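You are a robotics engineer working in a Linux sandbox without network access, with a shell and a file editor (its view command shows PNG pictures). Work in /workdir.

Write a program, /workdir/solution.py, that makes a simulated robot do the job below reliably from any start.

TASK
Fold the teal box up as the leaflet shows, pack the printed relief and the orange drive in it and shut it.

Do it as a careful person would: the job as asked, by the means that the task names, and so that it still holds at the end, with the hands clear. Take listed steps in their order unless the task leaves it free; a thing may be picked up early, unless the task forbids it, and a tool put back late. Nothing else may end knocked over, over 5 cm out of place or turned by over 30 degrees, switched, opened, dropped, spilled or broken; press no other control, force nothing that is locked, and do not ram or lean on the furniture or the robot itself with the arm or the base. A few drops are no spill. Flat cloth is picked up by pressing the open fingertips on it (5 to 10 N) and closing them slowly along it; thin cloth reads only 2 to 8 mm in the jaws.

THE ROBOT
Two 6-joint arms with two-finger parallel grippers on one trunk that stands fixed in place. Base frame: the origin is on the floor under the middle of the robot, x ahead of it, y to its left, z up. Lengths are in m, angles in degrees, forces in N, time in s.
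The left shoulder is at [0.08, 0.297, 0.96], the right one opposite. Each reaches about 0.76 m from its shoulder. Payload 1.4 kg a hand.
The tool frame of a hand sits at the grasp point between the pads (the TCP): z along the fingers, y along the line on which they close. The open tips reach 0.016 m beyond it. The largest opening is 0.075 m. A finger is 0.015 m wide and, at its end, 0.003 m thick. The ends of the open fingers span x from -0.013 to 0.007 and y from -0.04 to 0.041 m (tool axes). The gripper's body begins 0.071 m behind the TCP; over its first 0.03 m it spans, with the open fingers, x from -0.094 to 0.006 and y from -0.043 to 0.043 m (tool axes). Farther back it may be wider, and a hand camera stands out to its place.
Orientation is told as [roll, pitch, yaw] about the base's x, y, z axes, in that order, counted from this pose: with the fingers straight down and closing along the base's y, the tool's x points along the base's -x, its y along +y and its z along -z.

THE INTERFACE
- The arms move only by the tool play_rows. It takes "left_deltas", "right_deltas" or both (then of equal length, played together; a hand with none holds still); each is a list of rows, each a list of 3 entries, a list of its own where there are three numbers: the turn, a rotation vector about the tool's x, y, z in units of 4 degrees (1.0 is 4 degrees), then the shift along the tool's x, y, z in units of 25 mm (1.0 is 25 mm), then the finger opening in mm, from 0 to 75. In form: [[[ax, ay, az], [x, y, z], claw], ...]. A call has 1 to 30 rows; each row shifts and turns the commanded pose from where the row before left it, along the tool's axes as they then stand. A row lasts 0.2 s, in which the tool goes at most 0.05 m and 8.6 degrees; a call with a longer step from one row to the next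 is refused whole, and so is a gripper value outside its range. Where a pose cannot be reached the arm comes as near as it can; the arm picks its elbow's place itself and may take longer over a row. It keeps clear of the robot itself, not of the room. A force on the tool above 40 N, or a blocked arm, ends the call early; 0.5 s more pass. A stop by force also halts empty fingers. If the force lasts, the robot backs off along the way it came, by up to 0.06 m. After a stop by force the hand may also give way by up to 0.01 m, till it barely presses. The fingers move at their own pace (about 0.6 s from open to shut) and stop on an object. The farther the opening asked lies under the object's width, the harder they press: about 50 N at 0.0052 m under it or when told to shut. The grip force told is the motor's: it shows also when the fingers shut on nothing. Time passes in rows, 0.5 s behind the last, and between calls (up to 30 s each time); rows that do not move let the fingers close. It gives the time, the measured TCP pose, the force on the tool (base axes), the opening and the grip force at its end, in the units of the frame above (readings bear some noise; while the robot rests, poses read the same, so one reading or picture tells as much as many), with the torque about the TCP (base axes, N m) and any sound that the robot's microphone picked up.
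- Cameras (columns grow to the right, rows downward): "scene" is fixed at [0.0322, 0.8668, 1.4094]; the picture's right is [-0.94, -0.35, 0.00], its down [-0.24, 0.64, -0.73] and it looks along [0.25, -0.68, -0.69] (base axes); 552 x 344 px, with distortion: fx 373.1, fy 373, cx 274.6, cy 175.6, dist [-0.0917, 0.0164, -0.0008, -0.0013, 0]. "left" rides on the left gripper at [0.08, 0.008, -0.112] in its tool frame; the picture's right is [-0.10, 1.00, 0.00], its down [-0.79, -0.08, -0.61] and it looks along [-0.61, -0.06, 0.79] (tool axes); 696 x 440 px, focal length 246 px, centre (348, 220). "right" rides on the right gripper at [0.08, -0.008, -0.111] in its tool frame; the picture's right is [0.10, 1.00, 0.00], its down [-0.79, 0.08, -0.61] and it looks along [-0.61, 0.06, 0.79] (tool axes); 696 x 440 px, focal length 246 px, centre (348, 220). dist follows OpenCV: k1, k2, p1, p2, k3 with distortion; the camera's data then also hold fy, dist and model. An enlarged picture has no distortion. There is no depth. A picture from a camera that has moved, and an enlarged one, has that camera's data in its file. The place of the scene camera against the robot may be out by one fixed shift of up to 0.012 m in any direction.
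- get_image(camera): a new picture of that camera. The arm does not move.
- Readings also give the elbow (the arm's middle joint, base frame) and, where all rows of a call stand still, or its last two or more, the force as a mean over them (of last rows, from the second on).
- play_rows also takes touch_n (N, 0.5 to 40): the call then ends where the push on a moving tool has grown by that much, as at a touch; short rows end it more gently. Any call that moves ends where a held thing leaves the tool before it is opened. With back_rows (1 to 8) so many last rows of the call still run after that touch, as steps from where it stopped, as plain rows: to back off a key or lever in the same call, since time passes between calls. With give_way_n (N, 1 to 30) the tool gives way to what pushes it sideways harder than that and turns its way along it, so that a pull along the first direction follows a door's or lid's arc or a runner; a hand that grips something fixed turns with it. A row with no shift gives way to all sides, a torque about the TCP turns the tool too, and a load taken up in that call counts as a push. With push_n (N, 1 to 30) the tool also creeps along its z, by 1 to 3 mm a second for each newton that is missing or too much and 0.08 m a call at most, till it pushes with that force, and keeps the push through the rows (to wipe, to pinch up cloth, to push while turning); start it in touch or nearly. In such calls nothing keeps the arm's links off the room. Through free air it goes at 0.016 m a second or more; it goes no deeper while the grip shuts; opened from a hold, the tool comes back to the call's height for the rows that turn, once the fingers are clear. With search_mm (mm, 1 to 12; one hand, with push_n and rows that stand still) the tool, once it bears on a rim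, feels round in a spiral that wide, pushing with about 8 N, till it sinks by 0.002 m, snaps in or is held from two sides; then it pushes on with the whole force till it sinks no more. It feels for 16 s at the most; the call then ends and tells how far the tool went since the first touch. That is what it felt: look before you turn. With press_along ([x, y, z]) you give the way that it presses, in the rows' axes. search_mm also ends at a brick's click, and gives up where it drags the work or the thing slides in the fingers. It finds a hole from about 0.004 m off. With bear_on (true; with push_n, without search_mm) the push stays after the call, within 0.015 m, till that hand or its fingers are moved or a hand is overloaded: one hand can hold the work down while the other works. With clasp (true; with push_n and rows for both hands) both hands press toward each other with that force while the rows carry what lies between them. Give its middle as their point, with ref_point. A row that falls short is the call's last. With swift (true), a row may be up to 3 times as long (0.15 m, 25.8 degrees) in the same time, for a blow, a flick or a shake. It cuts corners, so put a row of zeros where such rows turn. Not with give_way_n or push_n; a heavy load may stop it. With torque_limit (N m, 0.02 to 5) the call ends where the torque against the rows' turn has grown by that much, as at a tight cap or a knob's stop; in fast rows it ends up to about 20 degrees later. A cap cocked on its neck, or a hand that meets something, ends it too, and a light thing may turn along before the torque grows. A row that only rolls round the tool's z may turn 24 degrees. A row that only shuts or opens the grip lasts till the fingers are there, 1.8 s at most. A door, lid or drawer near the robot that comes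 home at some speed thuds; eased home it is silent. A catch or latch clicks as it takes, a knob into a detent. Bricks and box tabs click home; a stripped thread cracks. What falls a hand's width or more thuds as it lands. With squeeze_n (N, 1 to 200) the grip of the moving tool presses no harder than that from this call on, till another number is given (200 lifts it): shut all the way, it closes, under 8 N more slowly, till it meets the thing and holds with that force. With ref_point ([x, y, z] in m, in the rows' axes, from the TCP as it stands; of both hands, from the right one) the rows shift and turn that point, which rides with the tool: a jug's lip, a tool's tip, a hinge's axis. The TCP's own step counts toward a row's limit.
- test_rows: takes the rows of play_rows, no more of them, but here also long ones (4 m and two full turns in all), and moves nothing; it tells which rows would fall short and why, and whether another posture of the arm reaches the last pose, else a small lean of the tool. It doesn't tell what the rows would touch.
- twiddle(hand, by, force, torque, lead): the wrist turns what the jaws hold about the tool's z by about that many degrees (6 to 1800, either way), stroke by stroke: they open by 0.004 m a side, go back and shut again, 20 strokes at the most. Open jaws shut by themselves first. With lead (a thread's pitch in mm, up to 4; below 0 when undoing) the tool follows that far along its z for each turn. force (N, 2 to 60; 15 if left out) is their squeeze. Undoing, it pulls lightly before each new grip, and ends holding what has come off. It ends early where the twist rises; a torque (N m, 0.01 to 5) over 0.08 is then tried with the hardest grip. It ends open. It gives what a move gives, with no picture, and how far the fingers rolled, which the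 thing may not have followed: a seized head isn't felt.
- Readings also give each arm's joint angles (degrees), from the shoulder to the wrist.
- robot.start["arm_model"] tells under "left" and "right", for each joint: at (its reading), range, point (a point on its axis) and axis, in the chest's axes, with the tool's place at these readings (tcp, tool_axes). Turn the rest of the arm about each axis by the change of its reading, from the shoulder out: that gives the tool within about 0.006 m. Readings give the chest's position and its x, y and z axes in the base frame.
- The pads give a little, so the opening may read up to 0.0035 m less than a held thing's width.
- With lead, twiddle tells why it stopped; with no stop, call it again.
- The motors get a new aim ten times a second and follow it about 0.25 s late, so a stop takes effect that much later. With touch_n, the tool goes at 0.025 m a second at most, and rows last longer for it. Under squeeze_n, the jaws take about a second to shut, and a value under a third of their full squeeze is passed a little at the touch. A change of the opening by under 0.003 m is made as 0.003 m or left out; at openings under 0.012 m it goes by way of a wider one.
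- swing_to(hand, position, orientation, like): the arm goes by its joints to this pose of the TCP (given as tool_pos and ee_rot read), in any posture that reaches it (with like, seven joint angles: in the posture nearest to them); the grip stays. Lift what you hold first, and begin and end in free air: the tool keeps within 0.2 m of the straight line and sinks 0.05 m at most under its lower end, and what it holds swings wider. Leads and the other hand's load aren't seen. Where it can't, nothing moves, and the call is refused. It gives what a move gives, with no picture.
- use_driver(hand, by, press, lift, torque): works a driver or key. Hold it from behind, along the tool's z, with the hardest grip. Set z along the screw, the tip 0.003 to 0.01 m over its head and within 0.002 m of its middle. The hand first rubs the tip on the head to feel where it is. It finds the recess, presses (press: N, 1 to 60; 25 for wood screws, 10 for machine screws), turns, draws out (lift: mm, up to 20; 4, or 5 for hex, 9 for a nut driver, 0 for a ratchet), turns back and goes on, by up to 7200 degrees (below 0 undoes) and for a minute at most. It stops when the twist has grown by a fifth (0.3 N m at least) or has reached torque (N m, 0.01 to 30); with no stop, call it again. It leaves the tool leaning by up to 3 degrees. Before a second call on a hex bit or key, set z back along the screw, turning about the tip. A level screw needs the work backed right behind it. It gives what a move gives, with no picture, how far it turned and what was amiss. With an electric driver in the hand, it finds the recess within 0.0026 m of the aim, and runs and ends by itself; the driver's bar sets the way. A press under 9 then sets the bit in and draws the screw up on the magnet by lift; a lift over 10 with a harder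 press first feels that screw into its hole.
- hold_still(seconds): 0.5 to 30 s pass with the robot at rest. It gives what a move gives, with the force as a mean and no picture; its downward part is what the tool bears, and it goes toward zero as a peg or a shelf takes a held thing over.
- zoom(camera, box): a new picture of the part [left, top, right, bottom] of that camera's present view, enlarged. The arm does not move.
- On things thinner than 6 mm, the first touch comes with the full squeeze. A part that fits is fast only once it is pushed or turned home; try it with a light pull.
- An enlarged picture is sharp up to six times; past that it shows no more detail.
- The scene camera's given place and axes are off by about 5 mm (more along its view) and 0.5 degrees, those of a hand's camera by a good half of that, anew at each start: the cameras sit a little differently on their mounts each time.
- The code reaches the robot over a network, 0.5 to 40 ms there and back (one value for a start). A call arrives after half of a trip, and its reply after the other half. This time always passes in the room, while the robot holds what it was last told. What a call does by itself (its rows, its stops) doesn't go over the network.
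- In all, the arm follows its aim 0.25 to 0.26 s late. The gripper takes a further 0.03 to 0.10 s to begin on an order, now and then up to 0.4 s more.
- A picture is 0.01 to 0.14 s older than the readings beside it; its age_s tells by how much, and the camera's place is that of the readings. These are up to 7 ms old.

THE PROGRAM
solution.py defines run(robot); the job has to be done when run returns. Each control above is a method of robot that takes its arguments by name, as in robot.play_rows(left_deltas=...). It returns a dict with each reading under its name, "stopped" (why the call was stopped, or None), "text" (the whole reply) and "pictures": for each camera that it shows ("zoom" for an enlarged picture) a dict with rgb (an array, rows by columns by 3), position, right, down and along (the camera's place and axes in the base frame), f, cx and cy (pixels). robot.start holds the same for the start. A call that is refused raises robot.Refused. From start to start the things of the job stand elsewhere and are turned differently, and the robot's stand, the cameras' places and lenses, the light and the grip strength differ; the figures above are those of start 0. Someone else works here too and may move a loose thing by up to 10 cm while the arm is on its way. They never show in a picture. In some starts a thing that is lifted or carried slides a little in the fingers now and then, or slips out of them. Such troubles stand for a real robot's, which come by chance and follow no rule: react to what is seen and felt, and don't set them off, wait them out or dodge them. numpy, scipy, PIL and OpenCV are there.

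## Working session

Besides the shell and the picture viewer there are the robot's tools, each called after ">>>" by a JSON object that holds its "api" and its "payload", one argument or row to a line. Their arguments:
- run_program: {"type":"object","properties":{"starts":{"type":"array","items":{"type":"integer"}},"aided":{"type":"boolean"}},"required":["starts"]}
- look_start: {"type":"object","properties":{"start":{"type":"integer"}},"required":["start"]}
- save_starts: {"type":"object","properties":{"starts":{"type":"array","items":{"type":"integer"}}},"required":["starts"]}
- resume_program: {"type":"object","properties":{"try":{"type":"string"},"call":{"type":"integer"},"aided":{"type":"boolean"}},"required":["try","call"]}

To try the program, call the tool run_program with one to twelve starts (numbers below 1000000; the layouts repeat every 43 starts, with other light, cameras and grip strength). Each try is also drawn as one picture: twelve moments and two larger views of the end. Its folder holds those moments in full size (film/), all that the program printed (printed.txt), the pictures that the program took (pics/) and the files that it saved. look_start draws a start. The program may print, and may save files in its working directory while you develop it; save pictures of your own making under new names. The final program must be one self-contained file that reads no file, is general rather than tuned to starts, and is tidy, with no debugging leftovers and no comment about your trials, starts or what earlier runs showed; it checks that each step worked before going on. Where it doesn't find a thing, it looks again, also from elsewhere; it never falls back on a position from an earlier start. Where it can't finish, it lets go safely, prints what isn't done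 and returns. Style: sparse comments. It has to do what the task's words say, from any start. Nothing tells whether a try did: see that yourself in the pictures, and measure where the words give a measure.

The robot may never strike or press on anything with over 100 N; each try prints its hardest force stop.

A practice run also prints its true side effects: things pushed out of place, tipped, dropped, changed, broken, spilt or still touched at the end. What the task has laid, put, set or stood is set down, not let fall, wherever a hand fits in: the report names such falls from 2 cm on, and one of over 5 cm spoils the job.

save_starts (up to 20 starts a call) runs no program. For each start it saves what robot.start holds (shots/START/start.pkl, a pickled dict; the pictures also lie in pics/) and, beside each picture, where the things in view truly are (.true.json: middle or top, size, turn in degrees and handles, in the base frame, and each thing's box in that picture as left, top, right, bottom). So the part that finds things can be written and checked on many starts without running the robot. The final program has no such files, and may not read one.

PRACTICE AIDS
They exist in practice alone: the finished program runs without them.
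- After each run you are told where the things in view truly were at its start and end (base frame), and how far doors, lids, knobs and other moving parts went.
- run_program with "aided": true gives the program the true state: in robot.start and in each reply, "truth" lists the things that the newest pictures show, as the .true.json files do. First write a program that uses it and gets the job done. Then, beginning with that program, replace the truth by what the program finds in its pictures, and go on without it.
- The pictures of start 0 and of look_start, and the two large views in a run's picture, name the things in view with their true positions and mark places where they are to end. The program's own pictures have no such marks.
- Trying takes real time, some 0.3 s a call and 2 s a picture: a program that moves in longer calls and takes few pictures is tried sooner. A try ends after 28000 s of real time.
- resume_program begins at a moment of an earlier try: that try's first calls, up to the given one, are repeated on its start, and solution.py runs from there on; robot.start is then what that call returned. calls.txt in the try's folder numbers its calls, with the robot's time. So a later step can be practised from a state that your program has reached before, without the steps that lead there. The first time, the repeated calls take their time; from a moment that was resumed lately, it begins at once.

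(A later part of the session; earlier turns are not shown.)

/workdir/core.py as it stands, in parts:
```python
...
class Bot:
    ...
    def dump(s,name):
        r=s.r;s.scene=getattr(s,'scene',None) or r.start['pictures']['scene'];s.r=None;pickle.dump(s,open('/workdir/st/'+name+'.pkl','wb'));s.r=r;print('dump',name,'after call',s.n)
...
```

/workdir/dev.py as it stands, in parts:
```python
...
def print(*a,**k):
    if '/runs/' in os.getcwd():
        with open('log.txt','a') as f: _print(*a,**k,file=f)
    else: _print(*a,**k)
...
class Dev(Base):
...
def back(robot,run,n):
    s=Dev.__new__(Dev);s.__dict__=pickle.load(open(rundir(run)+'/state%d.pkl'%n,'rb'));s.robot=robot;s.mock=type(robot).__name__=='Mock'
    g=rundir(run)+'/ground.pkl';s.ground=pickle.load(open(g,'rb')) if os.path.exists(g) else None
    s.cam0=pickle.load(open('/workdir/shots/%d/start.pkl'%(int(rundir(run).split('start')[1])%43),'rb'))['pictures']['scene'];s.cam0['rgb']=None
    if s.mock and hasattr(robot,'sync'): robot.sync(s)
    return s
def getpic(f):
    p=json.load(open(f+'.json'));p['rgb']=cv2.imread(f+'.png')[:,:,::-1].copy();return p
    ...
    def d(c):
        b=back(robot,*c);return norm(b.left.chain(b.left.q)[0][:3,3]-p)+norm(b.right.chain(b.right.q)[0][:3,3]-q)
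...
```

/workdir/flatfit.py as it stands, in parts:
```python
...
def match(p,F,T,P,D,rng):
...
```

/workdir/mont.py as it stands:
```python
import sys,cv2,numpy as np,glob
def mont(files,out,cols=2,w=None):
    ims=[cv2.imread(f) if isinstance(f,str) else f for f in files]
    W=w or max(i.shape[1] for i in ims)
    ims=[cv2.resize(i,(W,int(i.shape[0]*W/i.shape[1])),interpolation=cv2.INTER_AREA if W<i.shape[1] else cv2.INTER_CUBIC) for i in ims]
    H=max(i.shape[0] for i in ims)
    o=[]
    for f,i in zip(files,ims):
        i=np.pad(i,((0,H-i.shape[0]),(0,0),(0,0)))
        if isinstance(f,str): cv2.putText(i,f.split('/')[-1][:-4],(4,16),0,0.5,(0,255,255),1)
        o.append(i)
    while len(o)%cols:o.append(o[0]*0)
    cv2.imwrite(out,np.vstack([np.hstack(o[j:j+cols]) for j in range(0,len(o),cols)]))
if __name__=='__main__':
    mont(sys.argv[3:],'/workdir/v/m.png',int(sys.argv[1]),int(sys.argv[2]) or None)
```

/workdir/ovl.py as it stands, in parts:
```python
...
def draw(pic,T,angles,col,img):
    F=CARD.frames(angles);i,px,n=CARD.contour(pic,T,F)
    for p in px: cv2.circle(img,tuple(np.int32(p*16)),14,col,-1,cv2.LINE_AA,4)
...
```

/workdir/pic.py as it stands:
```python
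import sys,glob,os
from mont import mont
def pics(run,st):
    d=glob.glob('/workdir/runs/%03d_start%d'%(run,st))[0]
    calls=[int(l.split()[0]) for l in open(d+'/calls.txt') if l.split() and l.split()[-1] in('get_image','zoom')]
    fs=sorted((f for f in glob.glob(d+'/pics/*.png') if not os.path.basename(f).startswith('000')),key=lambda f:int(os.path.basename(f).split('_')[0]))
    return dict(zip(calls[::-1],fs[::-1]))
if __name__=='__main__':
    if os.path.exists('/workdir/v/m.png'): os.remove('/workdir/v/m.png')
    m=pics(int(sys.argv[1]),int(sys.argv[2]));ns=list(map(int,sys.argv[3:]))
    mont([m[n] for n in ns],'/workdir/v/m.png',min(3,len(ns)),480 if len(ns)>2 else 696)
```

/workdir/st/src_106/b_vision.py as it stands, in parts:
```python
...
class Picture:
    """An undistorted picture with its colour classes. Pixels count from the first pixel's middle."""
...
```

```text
truly, at the end (base frame, m): teal box middle [0.389, 0.135, 0.741], turned -6.0 degrees; printed relief middle [0.424, 0.137, 0.755], turned 84.0 degrees; teal box inside top [0.389, 0.137, 0.743], turned -6.0 degrees; orange drive middle [0.358, 0.142, 0.752], turned -97.0 degrees; teal box wall top middle [0.379, 0.052, 0.785], turned to 89.9 degrees (shut 90.0, open 0.0); teal box front wall middle [0.379, 0.049, 0.763], turned to 89.3 degrees (shut 90.0, open 0.0); teal box inner wall middle [0.38, 0.056, 0.763], turned to 89.2 degrees (shut 90.0, open 0.0); teal box left front ear middle [0.325, 0.058, 0.763], turned to 89.5 degrees (shut 90.0, open 0.0); teal box left lid wing middle [0.336, 0.352, 0.781], turned to 93.1 degrees (shut 90.0, open 0.0); teal box lid flap middle [0.422, 0.43, 0.794], turned to 56.6 degrees (shut 90.0, open 0.0); teal box left side middle [0.307, 0.144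, 0.763], turned to 89.4 degrees (shut 90.0, open 0.0); teal box right side middle [0.47, 0.126, 0.763], turned to 89.1 degrees (shut 90.0, open 0.0); teal box lid middle [0.412, 0.343, 0.764], turned to -1.4 degrees (shut 90.0, open 0.0); teal box left back ear middle [0.341, 0.224, 0.763], turned to 90.1 degrees (shut 90.0, open 0.0); teal box right lid wing middle [0.489, 0.334, 0.781], turned to 89.0 degrees (shut 90.0, open 0.0); teal box right back ear middle [0.455, 0.213, 0.763], turned to 86.8 degrees (shut 90.0, open 0.0)
truly, parts that move: teal box left side turns from 90 (shut) to 0 (open) degrees: 0 at the start, 0 to 149 on the way, 89.4 at the end; teal box left front ear turns from 90 (shut) to 0 (open) degrees: -0 at the start, -30 to 147 on the way, 89.5 at the end; teal box front wall turns from 90 (shut) to 0 (open) degrees: -0 at the start, -0.1 to 91.4 on the way, 89.3 at the end; teal box left back ear turns from 90 (shut) to 0 (open) degrees: 0 at the start, -30.6 to 157.1 on the way, 90.1 at the end; teal box wall top turns from 90 (shut) to 0 (open) degrees: 0 at the start, -0.1 to 136.6 on the way, 89.9 at the end; teal box inner wall turns from 90 (shut) to 0 (open) degrees: 0 at the start, -1.2 to 110.2 on the way, 89.2 at the end; teal box back wall turns from 90 (shut) to 0 (open) degrees: -0 at the start, -0.4 to 11.4 on the way, 11.4 at the end; teal box right side turns from 90 (shut) to 0 (open) degrees: 0 at the start, 0 to 138.6 on the way, 89.1 at the end
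Trouble: the left hand cannot reach there
Traceback (most recent call last):
  File "solution.py", line 14, in run
    try: Dev(robot).work()
         ~~~~~~~~~~~~~~~^^
  File "/workdir/src/j_job.py", line 127, in work
    step()
    ~~~~^^
  File "/workdir/dev.py", line 75, in f
    r=getattr(Base,name)(s,*a,**k)
  File "/workdir/src/i_lid.py", line 113, in shut
    self.look(right, [k for k in shapes if k['lid'] < k['back'] + 25], 40)
    ~~~~~~~~~^^^^^^^^^^^^^^^^^^^^^^^^^^^^^^^^^^^^^^^^^^^^^^^^^^^^^^^^^^^^^
  File "/workdir/dev.py", line 39, in look
    names=[x for sc in scans for x in([sc[0]] if isinstance(sc,tuple) else sc[0])]
                                                                           ~~^^^
TypeError: 'int' object is not subscriptable

start 13: the program ran to its end; ended at 1110 s after 699 calls; force stops 1, the hardest at 40 N; side effects: none; picture: runs/107_start13/film.png
truly, at the start (base frame, m): teal box middle [0.419, 0.055, 0.741], turned -10.0 degrees; printed relief middle [0.403, -0.168, 0.752], turned 171.0 degrees; teal box inside top [0.419, 0.056, 0.743], turned -10.0 degrees; orange drive middle [0.538, -0.239, 0.749], turned 114.0 degrees; teal box left side middle [0.317, 0.073, 0.741], turned to 0.0 degrees (shut 90.0, open 0.0); teal box left back ear middle [0.337, 0.179, 0.741], turned to 0.0 degrees (shut 90.0, open 0.0); teal box left front ear middle [0.298, -0.035, 0.741], turned to -0.0 degrees (shut 90.0, open 0.0); teal box back wall middle [0.438, 0.161, 0.741], turned to -0.0 degrees (shut 90.0, open 0.0); teal box front wall middle [0.399, -0.052, 0.741], turned to -0.0 degrees (shut 90.0, open 0.0); teal box wall top middle [0.395, -0.076, 0.741], turned to 0.0 degrees (shut 90.0, open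 0.0); teal box inner wall middle [0.39, -0.1, 0.741], turned to 0.0 degrees (shut 90.0, open 0.0); teal box right side middle [0.52, 0.036, 0.741], turned to 0.0 degrees (shut 90.0, open 0.0); teal box left lid wing middle [0.365, 0.282, 0.741], turned to 0.0 degrees (shut 90.0, open 0.0); teal box right back ear middle [0.539, 0.142, 0.741], turned to 0.0 degrees (shut 90.0, open 0.0); teal box lid middle [0.457, 0.262, 0.741], turned to 0.0 degrees (shut 90.0, open 0.0); teal box right front ear middle [0.5, -0.072, 0.741], turned to -0.0 degrees (shut 90.0, open 0.0)
truly, at the end (base frame, m): teal box middle [0.385, 0.141, 0.741], turned 1.0 degrees; printed relief middle [0.415, 0.142, 0.755], turned -88.0 degrees; teal box inside top [0.385, 0.143, 0.743], turned 1.0 degrees; orange drive middle [0.35, 0.142, 0.752], turned -89.0 degrees; teal box left back ear middle [0.326, 0.224, 0.763], turned to 89.3 degrees (shut 90.0, open 0.0); teal box back wall middle [0.383, 0.229, 0.763], turned to 87.1 degrees (shut 90.0, open 0.0); teal box right back ear middle [0.441, 0.226, 0.763], turned to 89.3 degrees (shut 90.0, open 0.0); teal box lid middle [0.385, 0.148, 0.783], turned to 93.9 degrees (shut 90.0, open 0.0); teal box left lid wing middle [0.307, 0.144, 0.767], turned to 87.4 degrees (shut 90.0, open 0.0); teal box left side middle [0.303, 0.14, 0.763], turned to 89.3 degrees (shut 90.0, open 0.0); teal box right lid wing middle [0.461, 0.147, 0.767], turned to 94.4 degrees (shut 90.0, open 0.0); teal box right side middle [0.467, 0.143, 0.763], turned to 89.4 degrees (shut 90.0, open 0.0); teal box wall top middle [0.387, 0.058, 0.784], turned to 91.2 degrees (shut 90.0, open 0.0); teal box lid flap middle [0.386, 0.066, 0.765], turned to 85.3 degrees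 (shut 90.0, open 0.0); teal box left front ear middle [0.332, 0.057, 0.763], turned to 89.5 degrees (shut 90.0, open 0.0); teal box inner wall middle [0.386, 0.061, 0.763], turned to 88.2 degrees (shut 90.0, open 0.0)
truly, parts that move: teal box left side turns from 90 (shut) to 0 (open) degrees: 0 at the start, 0 to 147.3 on the way, 89.3 at the end; teal box left back ear turns from 90 (shut) to 0 (open) degrees: 0 at the start, -26.4 to 156.5 on the way, 89.3 at the end; teal box left front ear turns from 90 (shut) to 0 (open) degrees: -0 at the start, -26.4 to 147.2 on the way, 89.5 at the end; teal box back wall turns from 90 (shut) to 0 (open) degrees: -0 at the start, -1 to 90.6 on the way, 87.1 at the end; teal box front wall turns from 90 (shut) to 0 (open) degrees: -0 at the start, -0.1 to 95.5 on the way, 89.3 at the end; teal box wall top turns from 90 (shut) to 0 (open) degrees: 0 at the start, -0.1 to 133.9 on the way, 91.2 at the end; teal box inner wall turns from 90 (shut) to 0 (open) degrees: 0 at the start, -0.5 to 108.8 on the way, 88.2 at the end; teal box right side turns from 90 (shut) to 0 (open) degrees: 0 at the start, 0 to 148.7 on the way, 89.4 at the end
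Trouble: a move was cut short: stopped in row 12 (left hand): the force on the tool passed its limi
The box is folded, packed and shut.

start 15: the program ran to its end; ended at 1267 s after 797 calls; force stops 2, the hardest at 40 N; side effects: none; picture: runs/107_start15/film.png
truly, at the start (base frame, m): teal box middle [0.347, 0.17, 0.741], turned -35.0 degrees; printed relief middle [0.441, -0.057, 0.752], turned 164.0 degrees; teal box inside top [0.348, 0.172, 0.743], turned -35.0 degrees; orange drive middle [0.557, -0.054, 0.749], turned 96.0 degrees; teal box left side middle [0.262, 0.229, 0.741], turned to 0.0 degrees (shut 90.0, open 0.0); teal box left back ear middle [0.324, 0.317, 0.741], turned to 0.0 degrees (shut 90.0, open 0.0); teal box back wall middle [0.409, 0.259, 0.741], turned to -0.0 degrees (shut 90.0, open 0.0); teal box front wall middle [0.286, 0.081, 0.741], turned to -0.0 degrees (shut 90.0, open 0.0); teal box left front ear middle [0.2, 0.138, 0.741], turned to -0.0 degrees (shut 90.0, open 0.0); teal box right side middle [0.432, 0.112, 0.741], turned to 0.0 degrees (shut 90.0, open 0.0); teal box wall top middle [0.272, 0.061, 0.741], turned to 0.0 degrees (shut 90.0, open 0.0); teal box right back ear middle [0.493, 0.2, 0.741], turned to 0.0 degrees (shut 90.0, open 0.0); teal box left lid wing middle [0.392, 0.4, 0.741], turned to 0.0 degrees (shut 90.0, open 0.0); teal box lid middle [0.467, 0.344, 0.741], turned to 0.0 degrees (shut 90.0, open 0.0); teal box inner wall middle [0.258, 0.04, 0.741], turned to 0.0 degrees (shut 90.0, open 0.0); teal box right front ear middle [0.369, 0.021, 0.741], turned to -0.0 degrees (shut 90.0, open 0.0)
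truly, at the end (base frame, m): teal box middle [0.394, 0.134, 0.741], turned 5.0 degrees; printed relief middle [0.43, 0.147, 0.755], turned -85.0 degrees; teal box inside top [0.394, 0.135, 0.743], turned 5.0 degrees; orange drive middle [0.364, 0.141, 0.752], turned 96.0 degrees; teal box left back ear middle [0.33, 0.212, 0.763], turned to 89.3 degrees (shut 90.0, open 0.0); teal box back wall middle [0.387, 0.221, 0.763], turned to 87.1 degrees (shut 90.0, open 0.0); teal box right back ear middle [0.444, 0.221, 0.763], turned to 89.3 degrees (shut 90.0, open 0.0); teal box lid middle [0.393, 0.141, 0.784], turned to 93.2 degrees (shut 90.0, open 0.0); teal box left lid wing middle [0.317, 0.132, 0.768], turned to 90.2 degrees (shut 90.0, open 0.0); teal box left side middle [0.313, 0.127, 0.763], turned to 90.1 degrees (shut 90.0, open 0.0); teal box right lid wing middle [0.469, 0.144, 0.768], turned to 93.4 degrees (shut 90.0, open 0.0); teal box right side middle [0.475, 0.14, 0.763], turned to 89.4 degrees (shut 90.0, open 0.0); teal box lid flap middle [0.4, 0.059, 0.767], turned to 86.2 degrees (shut 90.0, open 0.0); teal box wall top middle [0.4, 0.05, 0.784], turned to 92.2 degrees (shut 90.0, open 0.0); teal box left front ear middle [0.346, 0.046, 0.763], turned to 89.5 degrees (shut 90.0, open 0.0); teal box inner wall middle [0.4, 0.054, 0.763], turned to 86.9 degrees (shut 90.0, open 0.0)
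truly, parts that move: teal box left side turns from 90 (shut) to 0 (open) degrees: 0 at the start, 0 to 148.7 on the way, 90.1 at the end; teal box left back ear turns from 90 (shut) to 0 (open) degrees: 0 at the start, -30.2 to 156.7 on the way, 89.3 at the end; teal box back wall turns from 90 (shut) to 0 (open) degrees: -0 at the start, -1.5 to 90.7 on the way, 87.1 at the end; teal box front wall turns from 90 (shut) to 0 (open) degrees: -0 at the start, -0.3 to 92.2 on the way, 89.3 at the end; teal box left front ear turns from 90 (shut) to 0 (open) degrees: -0 at the start, -29.6 to 148.7 on the way, 89.5 at the end; teal box right side turns from 90 (shut) to 0 (open) degrees: 0 at the start, 0 to 144.4 on the way, 89.4 at the end; teal box wall top turns from 90 (shut) to 0 (open) degrees: 0 at the start, -0.1 to 129 on the way, 92.2 at the end; teal box right back ear turns from 90 (shut) to 0 (open) degrees: 0 at the start, -18.9 to 155.8 on the way, 89.3 at the end
Trouble: a move was cut short: stopped in row 6 (left hand): the force on the tool passed its limit
Trouble: a move was cut short: stopped in row 7 (left hand): the force on the tool passed its limit
The box is folded, packed and shut.

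start 19: the program ran to its end; ended at 948 s after 577 calls; force stops 1, the hardest at 40 N; side effects: none; picture: runs/107_start19/film.png
truly, at the start (base frame, m): teal box middle [0.321, 0.257, 0.741], turned 21.0 degrees; printed relief middle [0.315, -0.06, 0.752], turned 85.0 degrees; teal box inside top [0.32, 0.259, 0.743], turned 21.0 degrees; orange drive middle [0.493, -0.045, 0.749], turned -18.0 degrees; teal box left side middle [0.225, 0.22, 0.741], turned to 0.0 degrees (shut 90.0, open 0.0); teal box back wall middle [0.283, 0.358, 0.741], turned to -0.0 degrees (shut 90.0, open 0.0); teal box right side middle [0.418, 0.294, 0.741], turned to 0.0 degrees (shut 90.0, open 0.0); teal box front wall middle [0.36, 0.156, 0.741], turned to -0.0 degrees (shut 90.0, open 0.0); teal box left back ear middle [0.187, 0.321, 0.741], turned to 0.0 degrees (shut 90.0, open 0.0); teal box wall top middle [0.368, 0.133, 0.741], turned to -0.0 degrees (shut 90.0, open 0.0); teal box left front ear middle [0.264, 0.117, 0.741], turned to -0.0 degrees (shut 90.0, open 0.0); teal box right back ear middle [0.379, 0.394, 0.741], turned to 0.0 degrees (shut 90.0, open 0.0); teal box inner wall middle [0.377, 0.11, 0.741], turned to 0.0 degrees (shut 90.0, open 0.0); teal box right front ear middle [0.457, 0.191, 0.741], turned to -0.0 degrees (shut 90.0, open 0.0); teal box lid middle [0.246, 0.455, 0.741], turned to 0.0 degrees (shut 90.0, open 0.0); teal box left lid wing middle [0.158, 0.424, 0.741], turned to 0.0 degrees (shut 90.0, open 0.0)
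truly, at the end (base frame, m): teal box middle [0.386, 0.146, 0.742], turned -1.0 degrees; printed relief middle [0.4, -0.197, 0.752], turned 89.0 degrees; teal box inside top [0.386, 0.148, 0.743], turned -1.0 degrees; orange drive middle [0.5, -0.199, 0.749], turned 89.0 degrees; teal box inner wall middle [0.385, 0.018, 0.773], turned to 6.9 degrees (shut 90.0, open 0.0); teal box wall top middle [0.385, 0.017, 0.749], turned to 82.4 degrees (shut 90.0, open 0.0); teal box left front ear middle [0.328, 0.062, 0.766], turned to 87.6 degrees (shut 90.0, open 0.0); teal box front wall middle [0.385, 0.038, 0.744], turned to 5.3 degrees (shut 90.0, open 0.0); teal box right front ear middle [0.442, 0.059, 0.765], turned to 81.9 degrees (shut 90.0, open 0.0); teal box left side middle [0.302, 0.147, 0.763], turned to 82.4 degrees (shut 90.0, open 0.0); teal box right side middle [0.469, 0.145, 0.763], turned to 85.2 degrees (shut 90.0, open 0.0); teal box left back ear middle [0.327, 0.228, 0.766], turned to 94.7 degrees (shut 90.0, open 0.0); teal box right back ear middle [0.446, 0.227, 0.765], turned to 94.1 degrees (shut 90.0, open 0.0); teal box back wall middle [0.387, 0.254, 0.742], turned to -0.1 degrees (shut 90.0, open 0.0); teal box lid middle [0.388, 0.357, 0.741], turned to 0.1 degrees (shut 90.0, open 0.0); teal box left lid wing middle [0.295, 0.361, 0.742], turned to 0.1 degrees (shut 90.0, open 0.0)
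truly, parts that move: teal box left side turns from 90 (shut) to 0 (open) degrees: 0 at the start, 0 to 147.2 on the way, 82.4 at the end; teal box back wall turns from 90 (shut) to 0 (open) degrees: -0 at the start, -4 to 0.2 on the way, -0.1 at the end; teal box right side turns from 90 (shut) to 0 (open) degrees: 0 at the start, 0 to 146.8 on the way, 85.2 at the end; teal box front wall turns from 90 (shut) to 0 (open) degrees: -0 at the start, -0.1 to 20.5 on the way, 5.3 at the end; teal box left back ear turns from 90 (shut) to 0 (open) degrees: 0 at the start, -26.6 to 161.1 on the way, 94.7 at the end; teal box wall top turns from 90 (shut) to 0 (open) degrees: -0 at the start, -0.1 to 141.9 on the way, 82.4 at the end; teal box left front ear turns from 90 (shut) to 0 (open) degrees: -0 at the start, -26.6 to 153.6 on the way, 87.6 at the end; teal box right back ear turns from 90 (shut) to 0 (open) degrees: 0 at the start, -24.8 to 160.3 on the way, 94.1 at the end
Trouble: a move was cut short: out of reach
Trouble: a move was cut short: out of reach
Trouble: a move was cut short: stopped in row 2 (right hand): the force on the tool passed its limi
Trouble: the box has slid away
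Trouble: the top does not stay up
QUIT
```

```bash
cd /workdir; cp -r src st/src_107; cut -c1-140 runs/107_start7/log.txt | awk '/>> fold_sides/{p=1} p' | grep -v "^[0-9]* roll" | head -70
```

```text
39 >> fold_sides t=53
39 >> drag [380. 140.   0.] t=53
50 look l 231 0.90 [ 343.8  342.9 -140. ] [-18.2  -0.1  -0. ] 
50 >> drag [380. 140.   0.] t=74
63 look l 203 0.93 [ 290.1  307.5 -107.7] [-17.9  -0.5   0.3] 
63 >> drag [380. 140.   0.] t=97
74 look l 234 0.88 [310.7 215.9 -66.5] [-17.3   0.9   0.5] 
74 >> drag [380. 140.   0.] t=116
85 look l 256 0.90 [352.3 170.6 -39.3] [-17.7   1.6   0.7] 
85 >> drag [380. 140.   0.] t=131
99 look l 255 0.75 [362.9 128.6 -15.5] [-17.1  -0.4   0.5] 
99 >> drag [380. 140.   0.] t=149
115 look l 260 0.81 [373.7 134.8  -4.9] [-18.3  -0.2   0.1] 
115 >> drag [380. 140.   0.] t=168
131 look l 234 0.73 [377.4 138.4  -1.7] [-18.6   0.4   0.3] 
132 >> raise_flap side+ t=187
136 look l 202 0.91 [377.9 137.6  -2.1] [-18.1  -0.4  -0.1] s+=0/0
141 sq in [-20.3   1.8] out [43.2 -0.4] F [ 6.  -1.7 19. ] gap 63.6 11 
146 look l 199 0.90 [376.9 137.5  -2.2] [-18.1  -0.5  -0.2] s+=0/0
152 sq in [-20.8   2.4] out [42.5 -0.1] F [ 5.6 -0.7 19.4] gap 63.4 17 s+=2
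157 look l 198 0.90 [376.1 137.7  -2.2] [-16.9  -0.3  -0.2] s+=0/0
162 sq in [-20.6   2.1] out [42.2  0.3] F [ 5.3 -0.7 19.5] gap 62.8 11 
167 look l 195 0.92 [374.6 137.9  -2.2] [-17.4  -0.1  -0.2] s+=0/0
171 sq in [-20.2   2.2] out [42.  -1.1] F [ 5.7 -0.4 20.4] gap 62.3 16 
176 look l 204 0.90 [374.1 137.7  -2.2] [-16.9  -0.3  -0.2] s+=0/2
181 sq in [-20.9   2.5] out [41.8  0.2] F [ 5.9 -2.1 19.7] gap 62.8 16 s+=3
186 look l 207 0.91 [369.2 138.7  -2.2] [-17.8   0.7  -0.2] s+=0/3
191 sq in [-19.6   2.5] out [41.7 -0.8] F [ 5.3 -0.3 20.3] gap 61.4 9 
196 look l 176 0.84 [364.3 139.5  -2.5] [-16.7  -0.5   0.5] s+=0/3
200 sq in [-20.9   2.2] out [40.9  0.1] F [ 5.4  0.4 20.2] gap 61.8 15 
205 look l 182 0.85 [356.5 140.9  -2.8] [-16.5  -0.1   0.2] s+=0/5
209 sq in [-19.7   2.1] out [39.7 -1.5] F [ 4.9 -0.9 19.7] gap 59.5 14 s+=9
214 look l 174 0.84 [345.  142.9  -3.1] [-17.   -0.1  -0.1] s+=1/7
Trouble: the box has slid away
214 >> recover t=297
223 look l 224 0.73 [344.9 144.   -2.9] [-17.1   1.    0.1] 
223 >> fold_sides t=312
223 >> drag [380. 140.   0.] t=312
236 look l 207 0.78 [371.7 140.1  -1.1] [-17.3   0.1   0.9] 
237 >> raise_flap side+ t=328
241 look l 188 0.91 [371.6 139.4  -1.3] [-17.4  -0.6   0.7] s+=1/7
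247 sq in [-19.5   2.6] out [41.9 -0.3] F [ 6.  -1.2 19.5] gap 61.4 13 s+=9
252 look l 182 0.86 [361.6 141.2  -1.6] [-16.4   0.2   0.4] s+=0/7
258 sq in [-20.2   2.3] out [40.7 -0.7] F [ 5.6  0.4 19.6] gap 61.0 13 s+=9
263 look l 173 0.83 [350.5 142.1  -1.8] [-16.5   0.1   0.2] s+=2/7
269 sq in [-19.6   2.4] out [39. -0.] F [ 5.1 -1.4 20.3] gap 58.6 14 s+=9
274 look l 174 0.83 [338.8 143.3  -2. ] [-16.2  -0.7   0. ] s+=1/8
Trouble: the box has slid away
274 >> recover t=374
283 look l 223 0.73 [338.4 144.5  -1.9] [-16.6   0.5   0.1] 
283 >> fold_sides t=389
283 >> drag [380. 140.   0.] t=389
296 look l 206 0.78 [372.2 140.    0.2] [-17.8   1.    0.2] 
297 >> raise_flap side+ t=405
301 look l 177 0.86 [372.6 138.9   0.2] [-17.4  -0.1   0.2] s+=4/8
305 sq in [-20.2   2.4] out [41.5 -0.1] F [ 5.8 -0.4 19.5] gap 61.8 15 
310 look l 176 0.86 [362.  140.4  -0.5] [-17.   -0.6   0.5] s+=3/9
314 sq in [-20.5   2.1] out [40.2 -0.8] F [ 6.3 -1.9 19.9] gap 60.8 12 
319 look l 225 0.85 [348.8 141.5  -0.5] [-16.2  -0.5   0.5] s+=5/10
325 sq in [-19.7   2.8] out [39.5  0.3] F [ 6.  -0.6 20.9] gap 59.3 10 
330 look l 219 0.85 [331.2 142.5  -1.1] [-16.8  -0.5  -0.1] s+=5/10
Trouble: the box has slid away
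330 >> recover t=449
339 look l 224 0.72 [331.2 144.1  -1. ] [-16.8   1.1  -0. ] 
339 >> fold_sides t=465
339 >> drag [380. 140.   0.] t=465
352 look l 211 0.81 [370.3 139.5   0.8] [-18.7   0.5  -0.2] 
353 >> raise_flap side+ t=481
357 look l 231 0.87 [371.1 139.2   0.9] [-17.9   0.2  -0.1] s+=8/10
362 STOP stopped in row 12 (left hand): the force on the tool passed its limit at 40 N (the readings are from after the stop); the commanded
```

```bash
cd /workdir; cut -c1-170 runs/107_start19/log.txt | awk '/>> tuck_ears/{p=1} p' | head -90
```

```text
222 >> tuck_ears t=332
231 ear 0 0 s-=87 bac=-4 s+=100 be-=-11 fe-=-11 be+=32 lid=2
235 look l 132 0.85 [345.6 142.9   1.5] [-14.4  -0.1   0.5] be+=15/14 be-=0/-11 fe-=0/-11 fe+=0/-9
238 ear 0 0 s+=80 be+=160
242 look l 133 0.77 [344.8 142.6   1.3] [-15.2  -0.4   0.3] be+=96/95 s+=86/80 be-=0/-11 fe-=0/-11 fe+=0/-9
247 ear 0 4 s-=110 be-=7 be+=95
251 look l 136 0.79 [356.9 143.4  -4.2] [-16.1   0.4  -0.2] be-=5/4 s+=85/80 fe-=0/-11 fe+=0/-9
256 ear 0 12 s-=81 be-=160
260 look l 180 0.91 [358.4 142.4  -3.9] [-14.6   0.4   0.1] be-=96/96 fe-=0/-11 fe+=0/-9
270 ear 0 0 s+=87 be-=96 fe+=144
274 look r 119 0.84 [360.9 139.5  -3.3] [-17.1  -1.5   1.7] fe+=83/82 fe-=0/-11
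276 STOP right hand out of reach, approached as far as the arm can: row 2 (row 2: the arm would meet the robot's body; short by 0.005 m and 0.0 degrees)
right joints allow a turn about the tool's z of: [10.0, 
Trouble: a move was cut short: out of reach
276 >> recover t=450
285 look l 278 0.87 [362.8 143.6  -4.1] [-15.2   1.6   0.9] fe-=0/-11
285 >> tuck_ears t=467
301 STOP right hand out of reach, approached as far as the arm can: row 2 (row 2: the arm would meet the robot's body; short by 0.008 m and 0.0 degrees)
right joints allow a turn about the tool's z of: [10.0, 
Trouble: a move was cut short: out of reach
301 >> recover t=498
310 look l 272 0.84 [367.8 149.6  -3.4] [-15.2   0.6   0.6] fe-=0/-11
310 >> tuck_ears t=514
326 STOP stopped in row 2 (right hand): the force on the tool passed its limit at 40 N (the readings are from after the stop); the commanded pose is now the measured one
Trouble: a move was cut short: stopped in row 2 (right hand): the force on the tool passed its limit at 40 N (the readings are from after the stop); the commanded pose is
326 >> recover t=546
336 look l 270 0.83 [376.4 153.7  -1.3] [-15.6   0.7   0.7] fe-=0/-11
336 >> tuck_ears t=562
352 ear 0 12 s-=83 s+=85 fe-=154 fe+=82
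356 look r 183 0.75 [380.5 156.9   0.2] [-15.5   0.9   0.2] fe-=88/88
357 >> build_front t=605
363 spy relief 0.96 1.00 [ 392. -200.   90.] [-8. -3.  1.]
363 spy drive 0.86 0.85 [ 492. -204.   90.] [-8. -5.  1.]
366 spy drive 0.90 0.66 [ 489. -203.   86.] [-11.  -4.  -3.]
369 spy drive 0.86 1.00 [ 492. -205.   90.] [-8. -6.  1.]
371 >> raise_flap top t=624
375 look l 211 0.80 [379.2 155.7   0. ] [-16.8  -0.3   0. ] top=1/0
382 sq in [-16.1   2.7] out [49.1  0.9] F [ 1.5 -4.6 21.3] gap 65.3 15 fe-=88
383 roll in [-14.7   3.2] out [38.5 26.4] F [ 0.9 -4.8 16.2] gap 58.1 5 top=21 inn=15
387 look l 201 0.79 [378.  158.5   0. ] [-18.   -0.5   0. ] top=4/4
393 sq in [-15.2   2.1] out [49.1  0. ] F [ 0.6 -4.8 21.4] gap 64.4 11 top=4
394 roll in [-11.8   4.3] out [35.7 25. ] F [ 1.4 -5.8 15.3] gap 51.8 8 top=23 inn=14
398 look l 201 0.78 [377.6 163.2   0.1] [-17.4  -0.8   0.1] top=8/7
404 sq in [-16.2   1.8] out [49.5  1.2] F [ 0.1 -1.6 19.3] gap 65.7 15 top=8 inn=2
405 roll in [-22.9   3.9] out [30.  30.2] F [-1.1 -3.5 21.6] gap 59.1 2 s+=88 top=33 inn=17
410 look l 243 0.81 [378.2 162.5   0.2] [-17.8  -1.5   0.2] top=16/13
415 sq in [-18.7   1.1] out [47.   0.4] F [ 1.6 -1.8 20.7] gap 65.7 13 top=13 inn=4
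416 roll in [-22.8   4.5] out [28.1 29.6] F [-1.4 -4.2 19.2] gap 56.8 0 s+=90 top=41 inn=17 fe+=84
421 look l 217 0.81 [378.1 163.8   0.2] [-17.9  -1.2   0.2] top=22/18
426 sq in [-21.3   1.3] out [46.7  0.6] F [-0.3 -0.4 17.3] gap 68.0 12 s+=87 top=18 inn=5 fe+=82
427 roll in [-24.7   3.8] out [25.  29.2] F [ 0.7 -2.5 21.2] gap 55.8 0 top=50 inn=18
432 look l 218 0.83 [377.9 163.9   0.3] [-17.1  -1.1   0.3] top=30/24 inn=0/5
437 sq in [-24.    1.3] out [43.   0.2] F [-0.2 -2.4 19.6] gap 67.0 8 top=24 inn=6
438 roll in [-28.2   3.8] out [18.5 27.1] F [ 1.6 -2.2 21.6] gap 52.1 0 top=61 inn=17
443 look l 213 0.80 [378.1 164.7   0.3] [-16.9  -0.3   0.3] top=36/31 inn=0/6
448 sq in [-24.3   1.8] out [33.8  0.2] F [ 0.4 -0.2 20.3] gap 58.1 3 top=40 inn=10
449 roll in [-30.2   3.9] out [ 9.2 23.3] F [ 1.5 -2.5 21.6] gap 43.9 0 top=78 inn=17
454 look l 214 0.81 [378.  164.3   0.3] [-17.   -0.7   0.3] top=48/41 inn=0/7
460 overfold in [-23.6   3.6] out [-4.1 14.1] F [-0.6 -5.  15.9] gap 22.1 0 top=94
465 look l 165 0.68 [378.3 175.7   0.6] [-17.7  -1.3   0.6] top=60/52 inn=0/7
471 overfold in [-29.    3.7] out [-6.9 15.5] F [-0.3 -2.9 15.8] gap 25.1 0 top=104 inn=14
476 look l 176 0.69 [377.8 182.3   1. ] [-18.2  -1.7   0. ] top=68/60 inn=0/7
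Trouble: the box has slid away
476 >> recover t=780
485 look l 299 0.87 [380.8 185.2   1.4] [-15.2   1.2   0.4] inn=0/7
485 >> build_front t=793
491 spy relief 0.97 1.00 [ 391. -200.   90.] [-9. -3.  1.]
491 spy drive 0.87 0.82 [ 492. -205.   90.] [-8. -6.  1.]
494 spy drive 0.90 0.66 [ 489. -203.   86.] [-11.  -4.  -3.]
497 spy drive 0.86 1.00 [ 492. -207.   90.] [-8. -8.  1.]
497 >> drag [370. 140.   0.] t=809
510 look l 269 0.83 [370.6 139.3  -0.1] [-14.4   0.3   0.9] inn=0/7
515 look l 278 0.84 [368.9 138.   -0.2] [-16.1  -1.    0.8] fro=0/0 top=42/60 inn=27/7
515 >> raise_flap top t=836
520 look l 203 0.77 [368.6 139.   -0.2] [-16.4  -0.    0.8] top=42/60 inn=27/7
524 sq in [-24.8   3. ] out [31.5  1.4] F [ 1.1 -1.5 21. ] gap 56.4 0 top=60 inn=7
525 roll in [-31.4   3.8] out [ 2.7 21.2] F [ 0.4 -1.  21.5] gap 38.3 0 top=93 inn=10
526 over in [-29.6   4.5] out [-14.1  12.5] F [ 0.7  0.7 21.4] gap 17.5 15 top=141 inn=8 fe+=89
531 look l 212 0.71 [367.7 138.8  -0.2] [-17.3  -0.2   0.8] top=64/80 inn=27/7
537 overfold in [-35.1   4.5] out [-14.   15.6] F [-0.1 -2.2 18.1] gap 23.8 0 top=134 inn=11 fe+=87
542 look l 213 0.75 [367.8 142.   -0.3] [-18.2  -0.    0.7] top=66/80 inn=26/7
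548 overfold in [-33.5   5.3] out [-13.2  16.2] F [ 0.2 -1.7 18.4] gap 23.1 0 top=136
553 look l 193 0.75 [368.4 142.5  -0.4] [-17.6   0.5   0.6] top=67/80 inn=26/7
559 overfold in [-30.7   8.2] out [-6.3 21.5] F [ 0.4 -4.2 19.2] gap 27.7 23 s+=85 fro=20 fe-=108 inn=3 fe+=112
566 look l 162 0.46 [368.5 146.   -0.2] [-17.5   0.    0.8] top=70/80 inn=25/7
572 overfold in [-34.4   4. ] out [-14.3  14.7] F [ 1.  -1.1 17.9] gap 22.8 0 fro=2 top=140 fe-=91 inn=11 fe+=91
577 look l 169 0.50 [368.2 146.   -0.4] [-17.8  -0.    0.6] top=71/82 inn=25/7
Trouble: the top does not stay up
QUIT
```

```bash
cd /workdir; cat > ofs.py <<'EOF'
import re,glob,sys
import numpy as np
rows=[]
for f in sorted(glob.glob('runs/%s_*/log.txt'%sys.argv[1])):
    name=None;prev=None;ops=[]
    for l in open(f):
        m=re.match(r'\d+ >> (\S+) ?(\S*)',l)
        if m:
            name=m[2] if m[1]=='raise_flap' else None;prev=None;ops=[];continue
        if not name: continue
        m=re.match(r'(\d+) look l \d+ \S+ \[([^\]]*)\] \[[^\]]*\] \S+=(-?\d+)/(-?\d+)',l)
        if m:
            B=np.array(m[2].split(),float);cur=(int(m[3]),int(m[4]),B)
            if prev and ops: rows.append((name,ops[-1],prev[0],prev[1],cur[0],cur[1],np.hypot(*(B-prev[2])[:2]),f[5:].split('/')[0].replace('start',''),m[1]))
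            prev=cur;ops=[]
        else:
            m=re.match(r'\d+ (sq|roll|over|overfold|crush) ',l)
            if m: ops.append(m[1])
import pickle;pickle.dump(rows,open('/tmp/rows.pkl','wb'))
for name in sorted({r[0] for r in rows}):
    for op in sys.argv[2:]:
        R=sorted(r for r in rows if r[0]==name and r[1]==op)
        if R: print(name,op,' '.join('%d/%d>%d/%d%s'%(*r[2:6],'(s%d)'%r[6] if r[6]>5 else '') for r in R))
EOF
python3 ofs.py '10[67]' over overfold crush
```

```text
side+ over 29/32>69/70 31/33>69/70 31/34>69/71 33/35>73/74 35/37>73/74 37/40>74/75 39/41>66/69(s6) 39/41>76/76 39/41>80/80 39/42>78/80 41/42>72/74 41/43>78/79 41/43>79/79 41/43>79/80 41/44>81/81 42/44>68/69(s6) 43/45>80/80 43/45>80/80 45/46>70/70 45/47>79/80
side+ overfold 66/69>75/77 68/69>80/80 69/70>80/80 69/70>81/80 69/71>80/81 70/70>77/78
side+ crush 72/74>84/85(s5) 73/74>86/86 73/74>87/87 74/75>86/86 75/77>76/80(s21) 76/76>88/88 76/80>81/80(s26) 77/78>84/83(s9) 78/79>82/81(s15) 78/80>86/86(s8) 79/79>88/88 79/80>85/86(s7) 79/80>87/88 80/80>83/84(s13) 80/80>85/85(s10) 80/80>87/87(s5) 80/80>88/87(s7) 80/80>88/88 80/81>88/88 81/80>84/83(s18) 81/80>86/86(s6) 81/81>85/86 82/81>84/84(s10)
side- over 32/34>77/77 33/27>71/71 33/35>73/72 34/28>77/77 35/37>80/80 37/39>79/79 38/35>77/77 38/40>79/79 38/40>80/80 38/40>80/80 40/43>79/80 41/42>77/77 41/43>78/79 42/43>80/80 42/44>80/81 43/44>80/80 43/45>80/80 43/45>80/80 44/46>80/80 45/46>78/78
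side- overfold 71/71>74/75
side- crush 73/72>85/85 74/75>88/87 77/77>85/84 77/77>87/86 77/77>87/86 77/77>88/86(s22) 78/78>89/88 78/79>79/81(s27) 79/79>84/85(s9) 79/79>88/87 79/80>82/83(s23) 79/81>88/89(s10) 80/80>85/84(s5) 80/80>86/88(s21) 80/80>87/87 80/80>88/87 80/80>88/87 80/80>89/87 80/80>89/88 80/80>89/88 80/81>90/88
top over 4/25>7/59 4/26>59/59 4/30>59/62 5/29>63/63 5/33>8/64 5/35>8/62 5/35>8/63 39/17>84/38 39/34>75/68 39/35>79/73 40/35>70/62(s6) 40/35>83/77 41/36>85/77 42/60>64/80 43/39>84/76 43/41>9/78 44/39>82/75 45/39>83/75 45/39>83/76
top overfold 7/59>8/64 48/41>60/52(s11) 59/59>76/76 59/62>70/74 60/52>68/60(s6) 60/62>73/74 64/80>66/80 66/80>67/80 67/80>70/80 70/62>86/78 70/80>71/82 75/68>84/76
wing+ over 23/25>39/41(s10) 24/25>39/40(s8) 25/28>61/62 26/28>65/65 28/30>69/69 28/31>72/72 29/30>70/70 29/32>66/66 29/32>77/76 30/32>74/74 30/33>74/74 32/34>76/76 32/34>77/76 32/36>76/76 36/37>69/70 39/40>74/73 39/41>85/85
wing+ overfold 61/62>96/96 65/65>94/94 66/66>94/94 69/69>93/93 69/70>96/95 70/70>94/94 72/72>94/94 74/73>92/92 74/74>86/96 74/74>95/94 76/76>90/89 76/76>94/93 77/76>90/89 77/76>94/94 86/96>89/98
wing- over 27/29>73/74 28/30>71/72 32/34>68/69 34/36>80/80 35/37>73/74 35/37>76/77 35/37>79/78 36/38>69/70 36/38>78/79 37/40>73/74 38/41>80/81 39/39>82/82 40/42>80/80
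wing- overfold 68/69>75/76 69/70>88/88 69/93>84/98 71/72>92/92 72/98>72/98 72/98>72/98 72/98>75/98 72/99>72/100 73/74>87/87 73/74>88/88 73/74>91/90 75/76>92/92 75/98>72/99 76/77>69/93 78/79>92/92 79/78>93/91 80/80>93/93 80/80>94/93 80/81>91/91 82/82>94/94 84/98>72/98 85/100>85/100 85/100>86/100 85/101>86/102 86/100>85/101
```

```bash
cd /workdir; cat ovl.py; grep -n "w-=" runs/107_start20/log.txt | grep look | cut -c1-110; grep -E "^(142|153|163|172|182|192|201|210|248|259|306) roll" runs/107_start7/log.txt | cut -c1-120
```

```text
"""ovl.py RUN START calls: picture with the fitted model drawn over it"""
from dev import *
from pic import pics
from mont import mont
class R: start={}
def draw(pic,T,angles,col,img):
    F=CARD.frames(angles);i,px,n=CARD.contour(pic,T,F)
    for p in px: cv2.circle(img,tuple(np.int32(p*16)),14,col,-1,cv2.LINE_AA,4)
if __name__=='__main__':
    run=(int(sys.argv[1]),int(sys.argv[2]));m=pics(*run);out=[]
    if os.path.exists('v/m.png'): os.remove('v/m.png')
    for n in map(int,sys.argv[3:]):
        b=back(R,run,n);a=b.left if 'left' in m[n] else b.right;pic=Picture(getpic(m[n][:-4]));img=pic.rgb[:,:,::-1].copy()
        draw(pic,inv(b.box)@a.fix@a.eye(),b.angles,(0,0,255),img);out.append('v/o%d.png'%n);cv2.imwrite(out[-1],img)
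    mont(out,'v/m.png',min(len(out),2),696)
166:527 look l 107 0.91 [395.9 133.6   3.4] [-3.1 -5.4 -0.6] w-=0/0
169:538 look l 109 0.93 [395.1 134.1   3.2] [-3.9 -4.9 -0.8] w-=9/17
172:549 look l 110 0.95 [396.3 133.9   3.5] [-2.7 -5.1 -0.5] w-=35/37
176:559 look l 105 0.95 [395.6 134.7   3.5] [-3.4 -4.3 -0.5] w-=76/77
178:568 look l 77 0.92 [395.6 134.    3.7] [-2.4 -5.  -0.3] w-=69/93
180:579 look l 77 0.90 [394.6 134.3   4. ] [-2.4 -5.7 -1. ] w-=84/98
182:590 look l 71 0.92 [394.3 134.7   4.1] [-1.7 -5.3 -0.9] w-=72/98
184:601 look l 66 0.88 [392.1 135.3   3.8] [-3.9 -4.7 -1.2] w-=72/98
187:610 look l 226 0.82 [393.4 134.5   4.5] [-2.6 -5.5 -0.5] w-=72/98
190:616 look l 67 0.88 [392.8 134.4   3.9] [-3.2 -5.6 -1.1] w-=72/98
192:627 look l 67 0.92 [391.5 135.4   4. ] [-3.5 -4.6 -1. ] w-=72/98
194:638 look l 62 0.87 [390.7 135.4   4.2] [-3.3 -4.6 -0.8] w-=75/98
196:649 look l 63 0.89 [389.1 136.5   4.3] [-3.9 -4.5 -0.7] w-=72/99
198:660 look l 66 0.92 [389.2 135.6   4.5] [-3.8 -4.4 -0.5] w-=72/100
201:669 look l 225 0.79 [391.  135.    5.1] [-2.  -5.   0.1] w-=72/100
204:685 look l 247 0.80 [412.  119.6   4.2] [-2.  -6.4 -0.8] w-=72/100
206:689 look l 107 0.90 [411.1 119.8   4. ] [-2.9 -6.2 -1. ] w-=85/100
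208:700 look l 107 0.91 [411.8 120.8   4.3] [-1.2 -5.2 -0.7] w-=85/100
210:711 look l 108 0.90 [411.  120.9   4.4] [-2.  -5.1 -0.6] w-=86/100
212:722 look l 151 0.92 [411.4 120.9   4.5] [-0.6 -5.1 -0.5] w-=85/101
214:733 look l 107 0.89 [410.9 120.6   4.4] [-1.1 -5.4 -0.6] w-=86/102
216:737 look l 198 0.82 [409.6 121.    4.4] [-2.4 -5.  -0.6] fla=0/0 w-=87/102
219:748 look l 203 0.84 [409.7 122.6   4.4] [-2.3 -4.4 -0.6] fla=14/15 w-=88/102 be+=101/95
222:759 look l 199 0.83 [409.7 122.4   4.5] [-3.3 -4.6 -0.5] fla=44/44 w-=88/102
225:770 look l 201 0.82 [410.1 122.9   4.5] [-2.9 -4.1 -0.5] fla=61/60 w-=88/102
227:774 look l 207 0.85 [409.9 123.1   4.4] [-3.1 -3.9 -0.6] w-=88/102
234:807 look l 210 0.84 [409.9 121.5   4.4] [-3.1 -5.5 -0.6] w-=88/102
244:857 look l 201 0.83 [410.3 122.8   4.6] [-2.7 -4.2 -0.4] w-=88/102
249:865 look r 273 0.65 [414.3 125.6   4.4] [ 1.3 -1.4 -0.6] w-=96/102
142 roll in [-17.5   0.9] out [22.4 17.3] F [ 3.2  0.6 14.8] gap 43.1 0 
153 roll in [-17.2   0.4] out [22.1 16.5] F [ 4.  -0.6 12.4] gap 42.5 0 
163 roll in [-17.5   0.6] out [22.4 16.9] F [ 3.  -1.  12.2] gap 43.1 0 
172 roll in [-16.6   1.1] out [24.3 18. ] F [ 4.5 -1.9 10.3] gap 44.3 0 
182 roll in [-19.4   0.6] out [19. 16.] F [ 4.3 -1.1 10.8] gap 41.4 0 
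192 roll in [-18.9   1.3] out [20.  16.6] F [ 2.9 -1.7 10.9] gap 41.8 0 
201 roll in [-20.7   1. ] out [17.4 15.9] F [ 3.  -2.1 10.9] gap 40.9 0 s+=5
210 roll in [-17.8   0.8] out [21.9 16.8] F [ 4.6 -1.1 12. ] gap 42.8 0 s+=7
248 roll in [-17.1   0.7] out [23.2 17. ] F [ 3.9 -1.2  9.9] gap 43.4 0 s+=7
259 roll in [-18.5   0.8] out [20.9 16.4] F [ 4.4 -2.4 10.4] gap 42.4 0 s+=7
306 roll in [-16.9   1.8] out [23.  18.2] F [ 4.  -1.8 10.7] gap 43.2 0 
```

```bash
cd /workdir; python3 - <<'EOF'
from dev import *
from pic import pics
from mont import mont
import ovl
out=[]
for run,n in (((107,20),590),((107,20),559),((107,7),241),((107,7),319)):
    m=pics(*run);b=back(ovl.R,run,n);a=b.left;pic=Picture(getpic(m[n][:-4]));img=pic.rgb[:,:,::-1].copy()
    ovl.draw(pic,inv(b.box)@a.fix@a.eye(),b.angles,(0,0,255),img);out.append('v/o%d.png'%n);cv2.imwrite(out[-1],img)
mont(out,'v/m.png',2,696)
EOF
```

```text
(no output)
```

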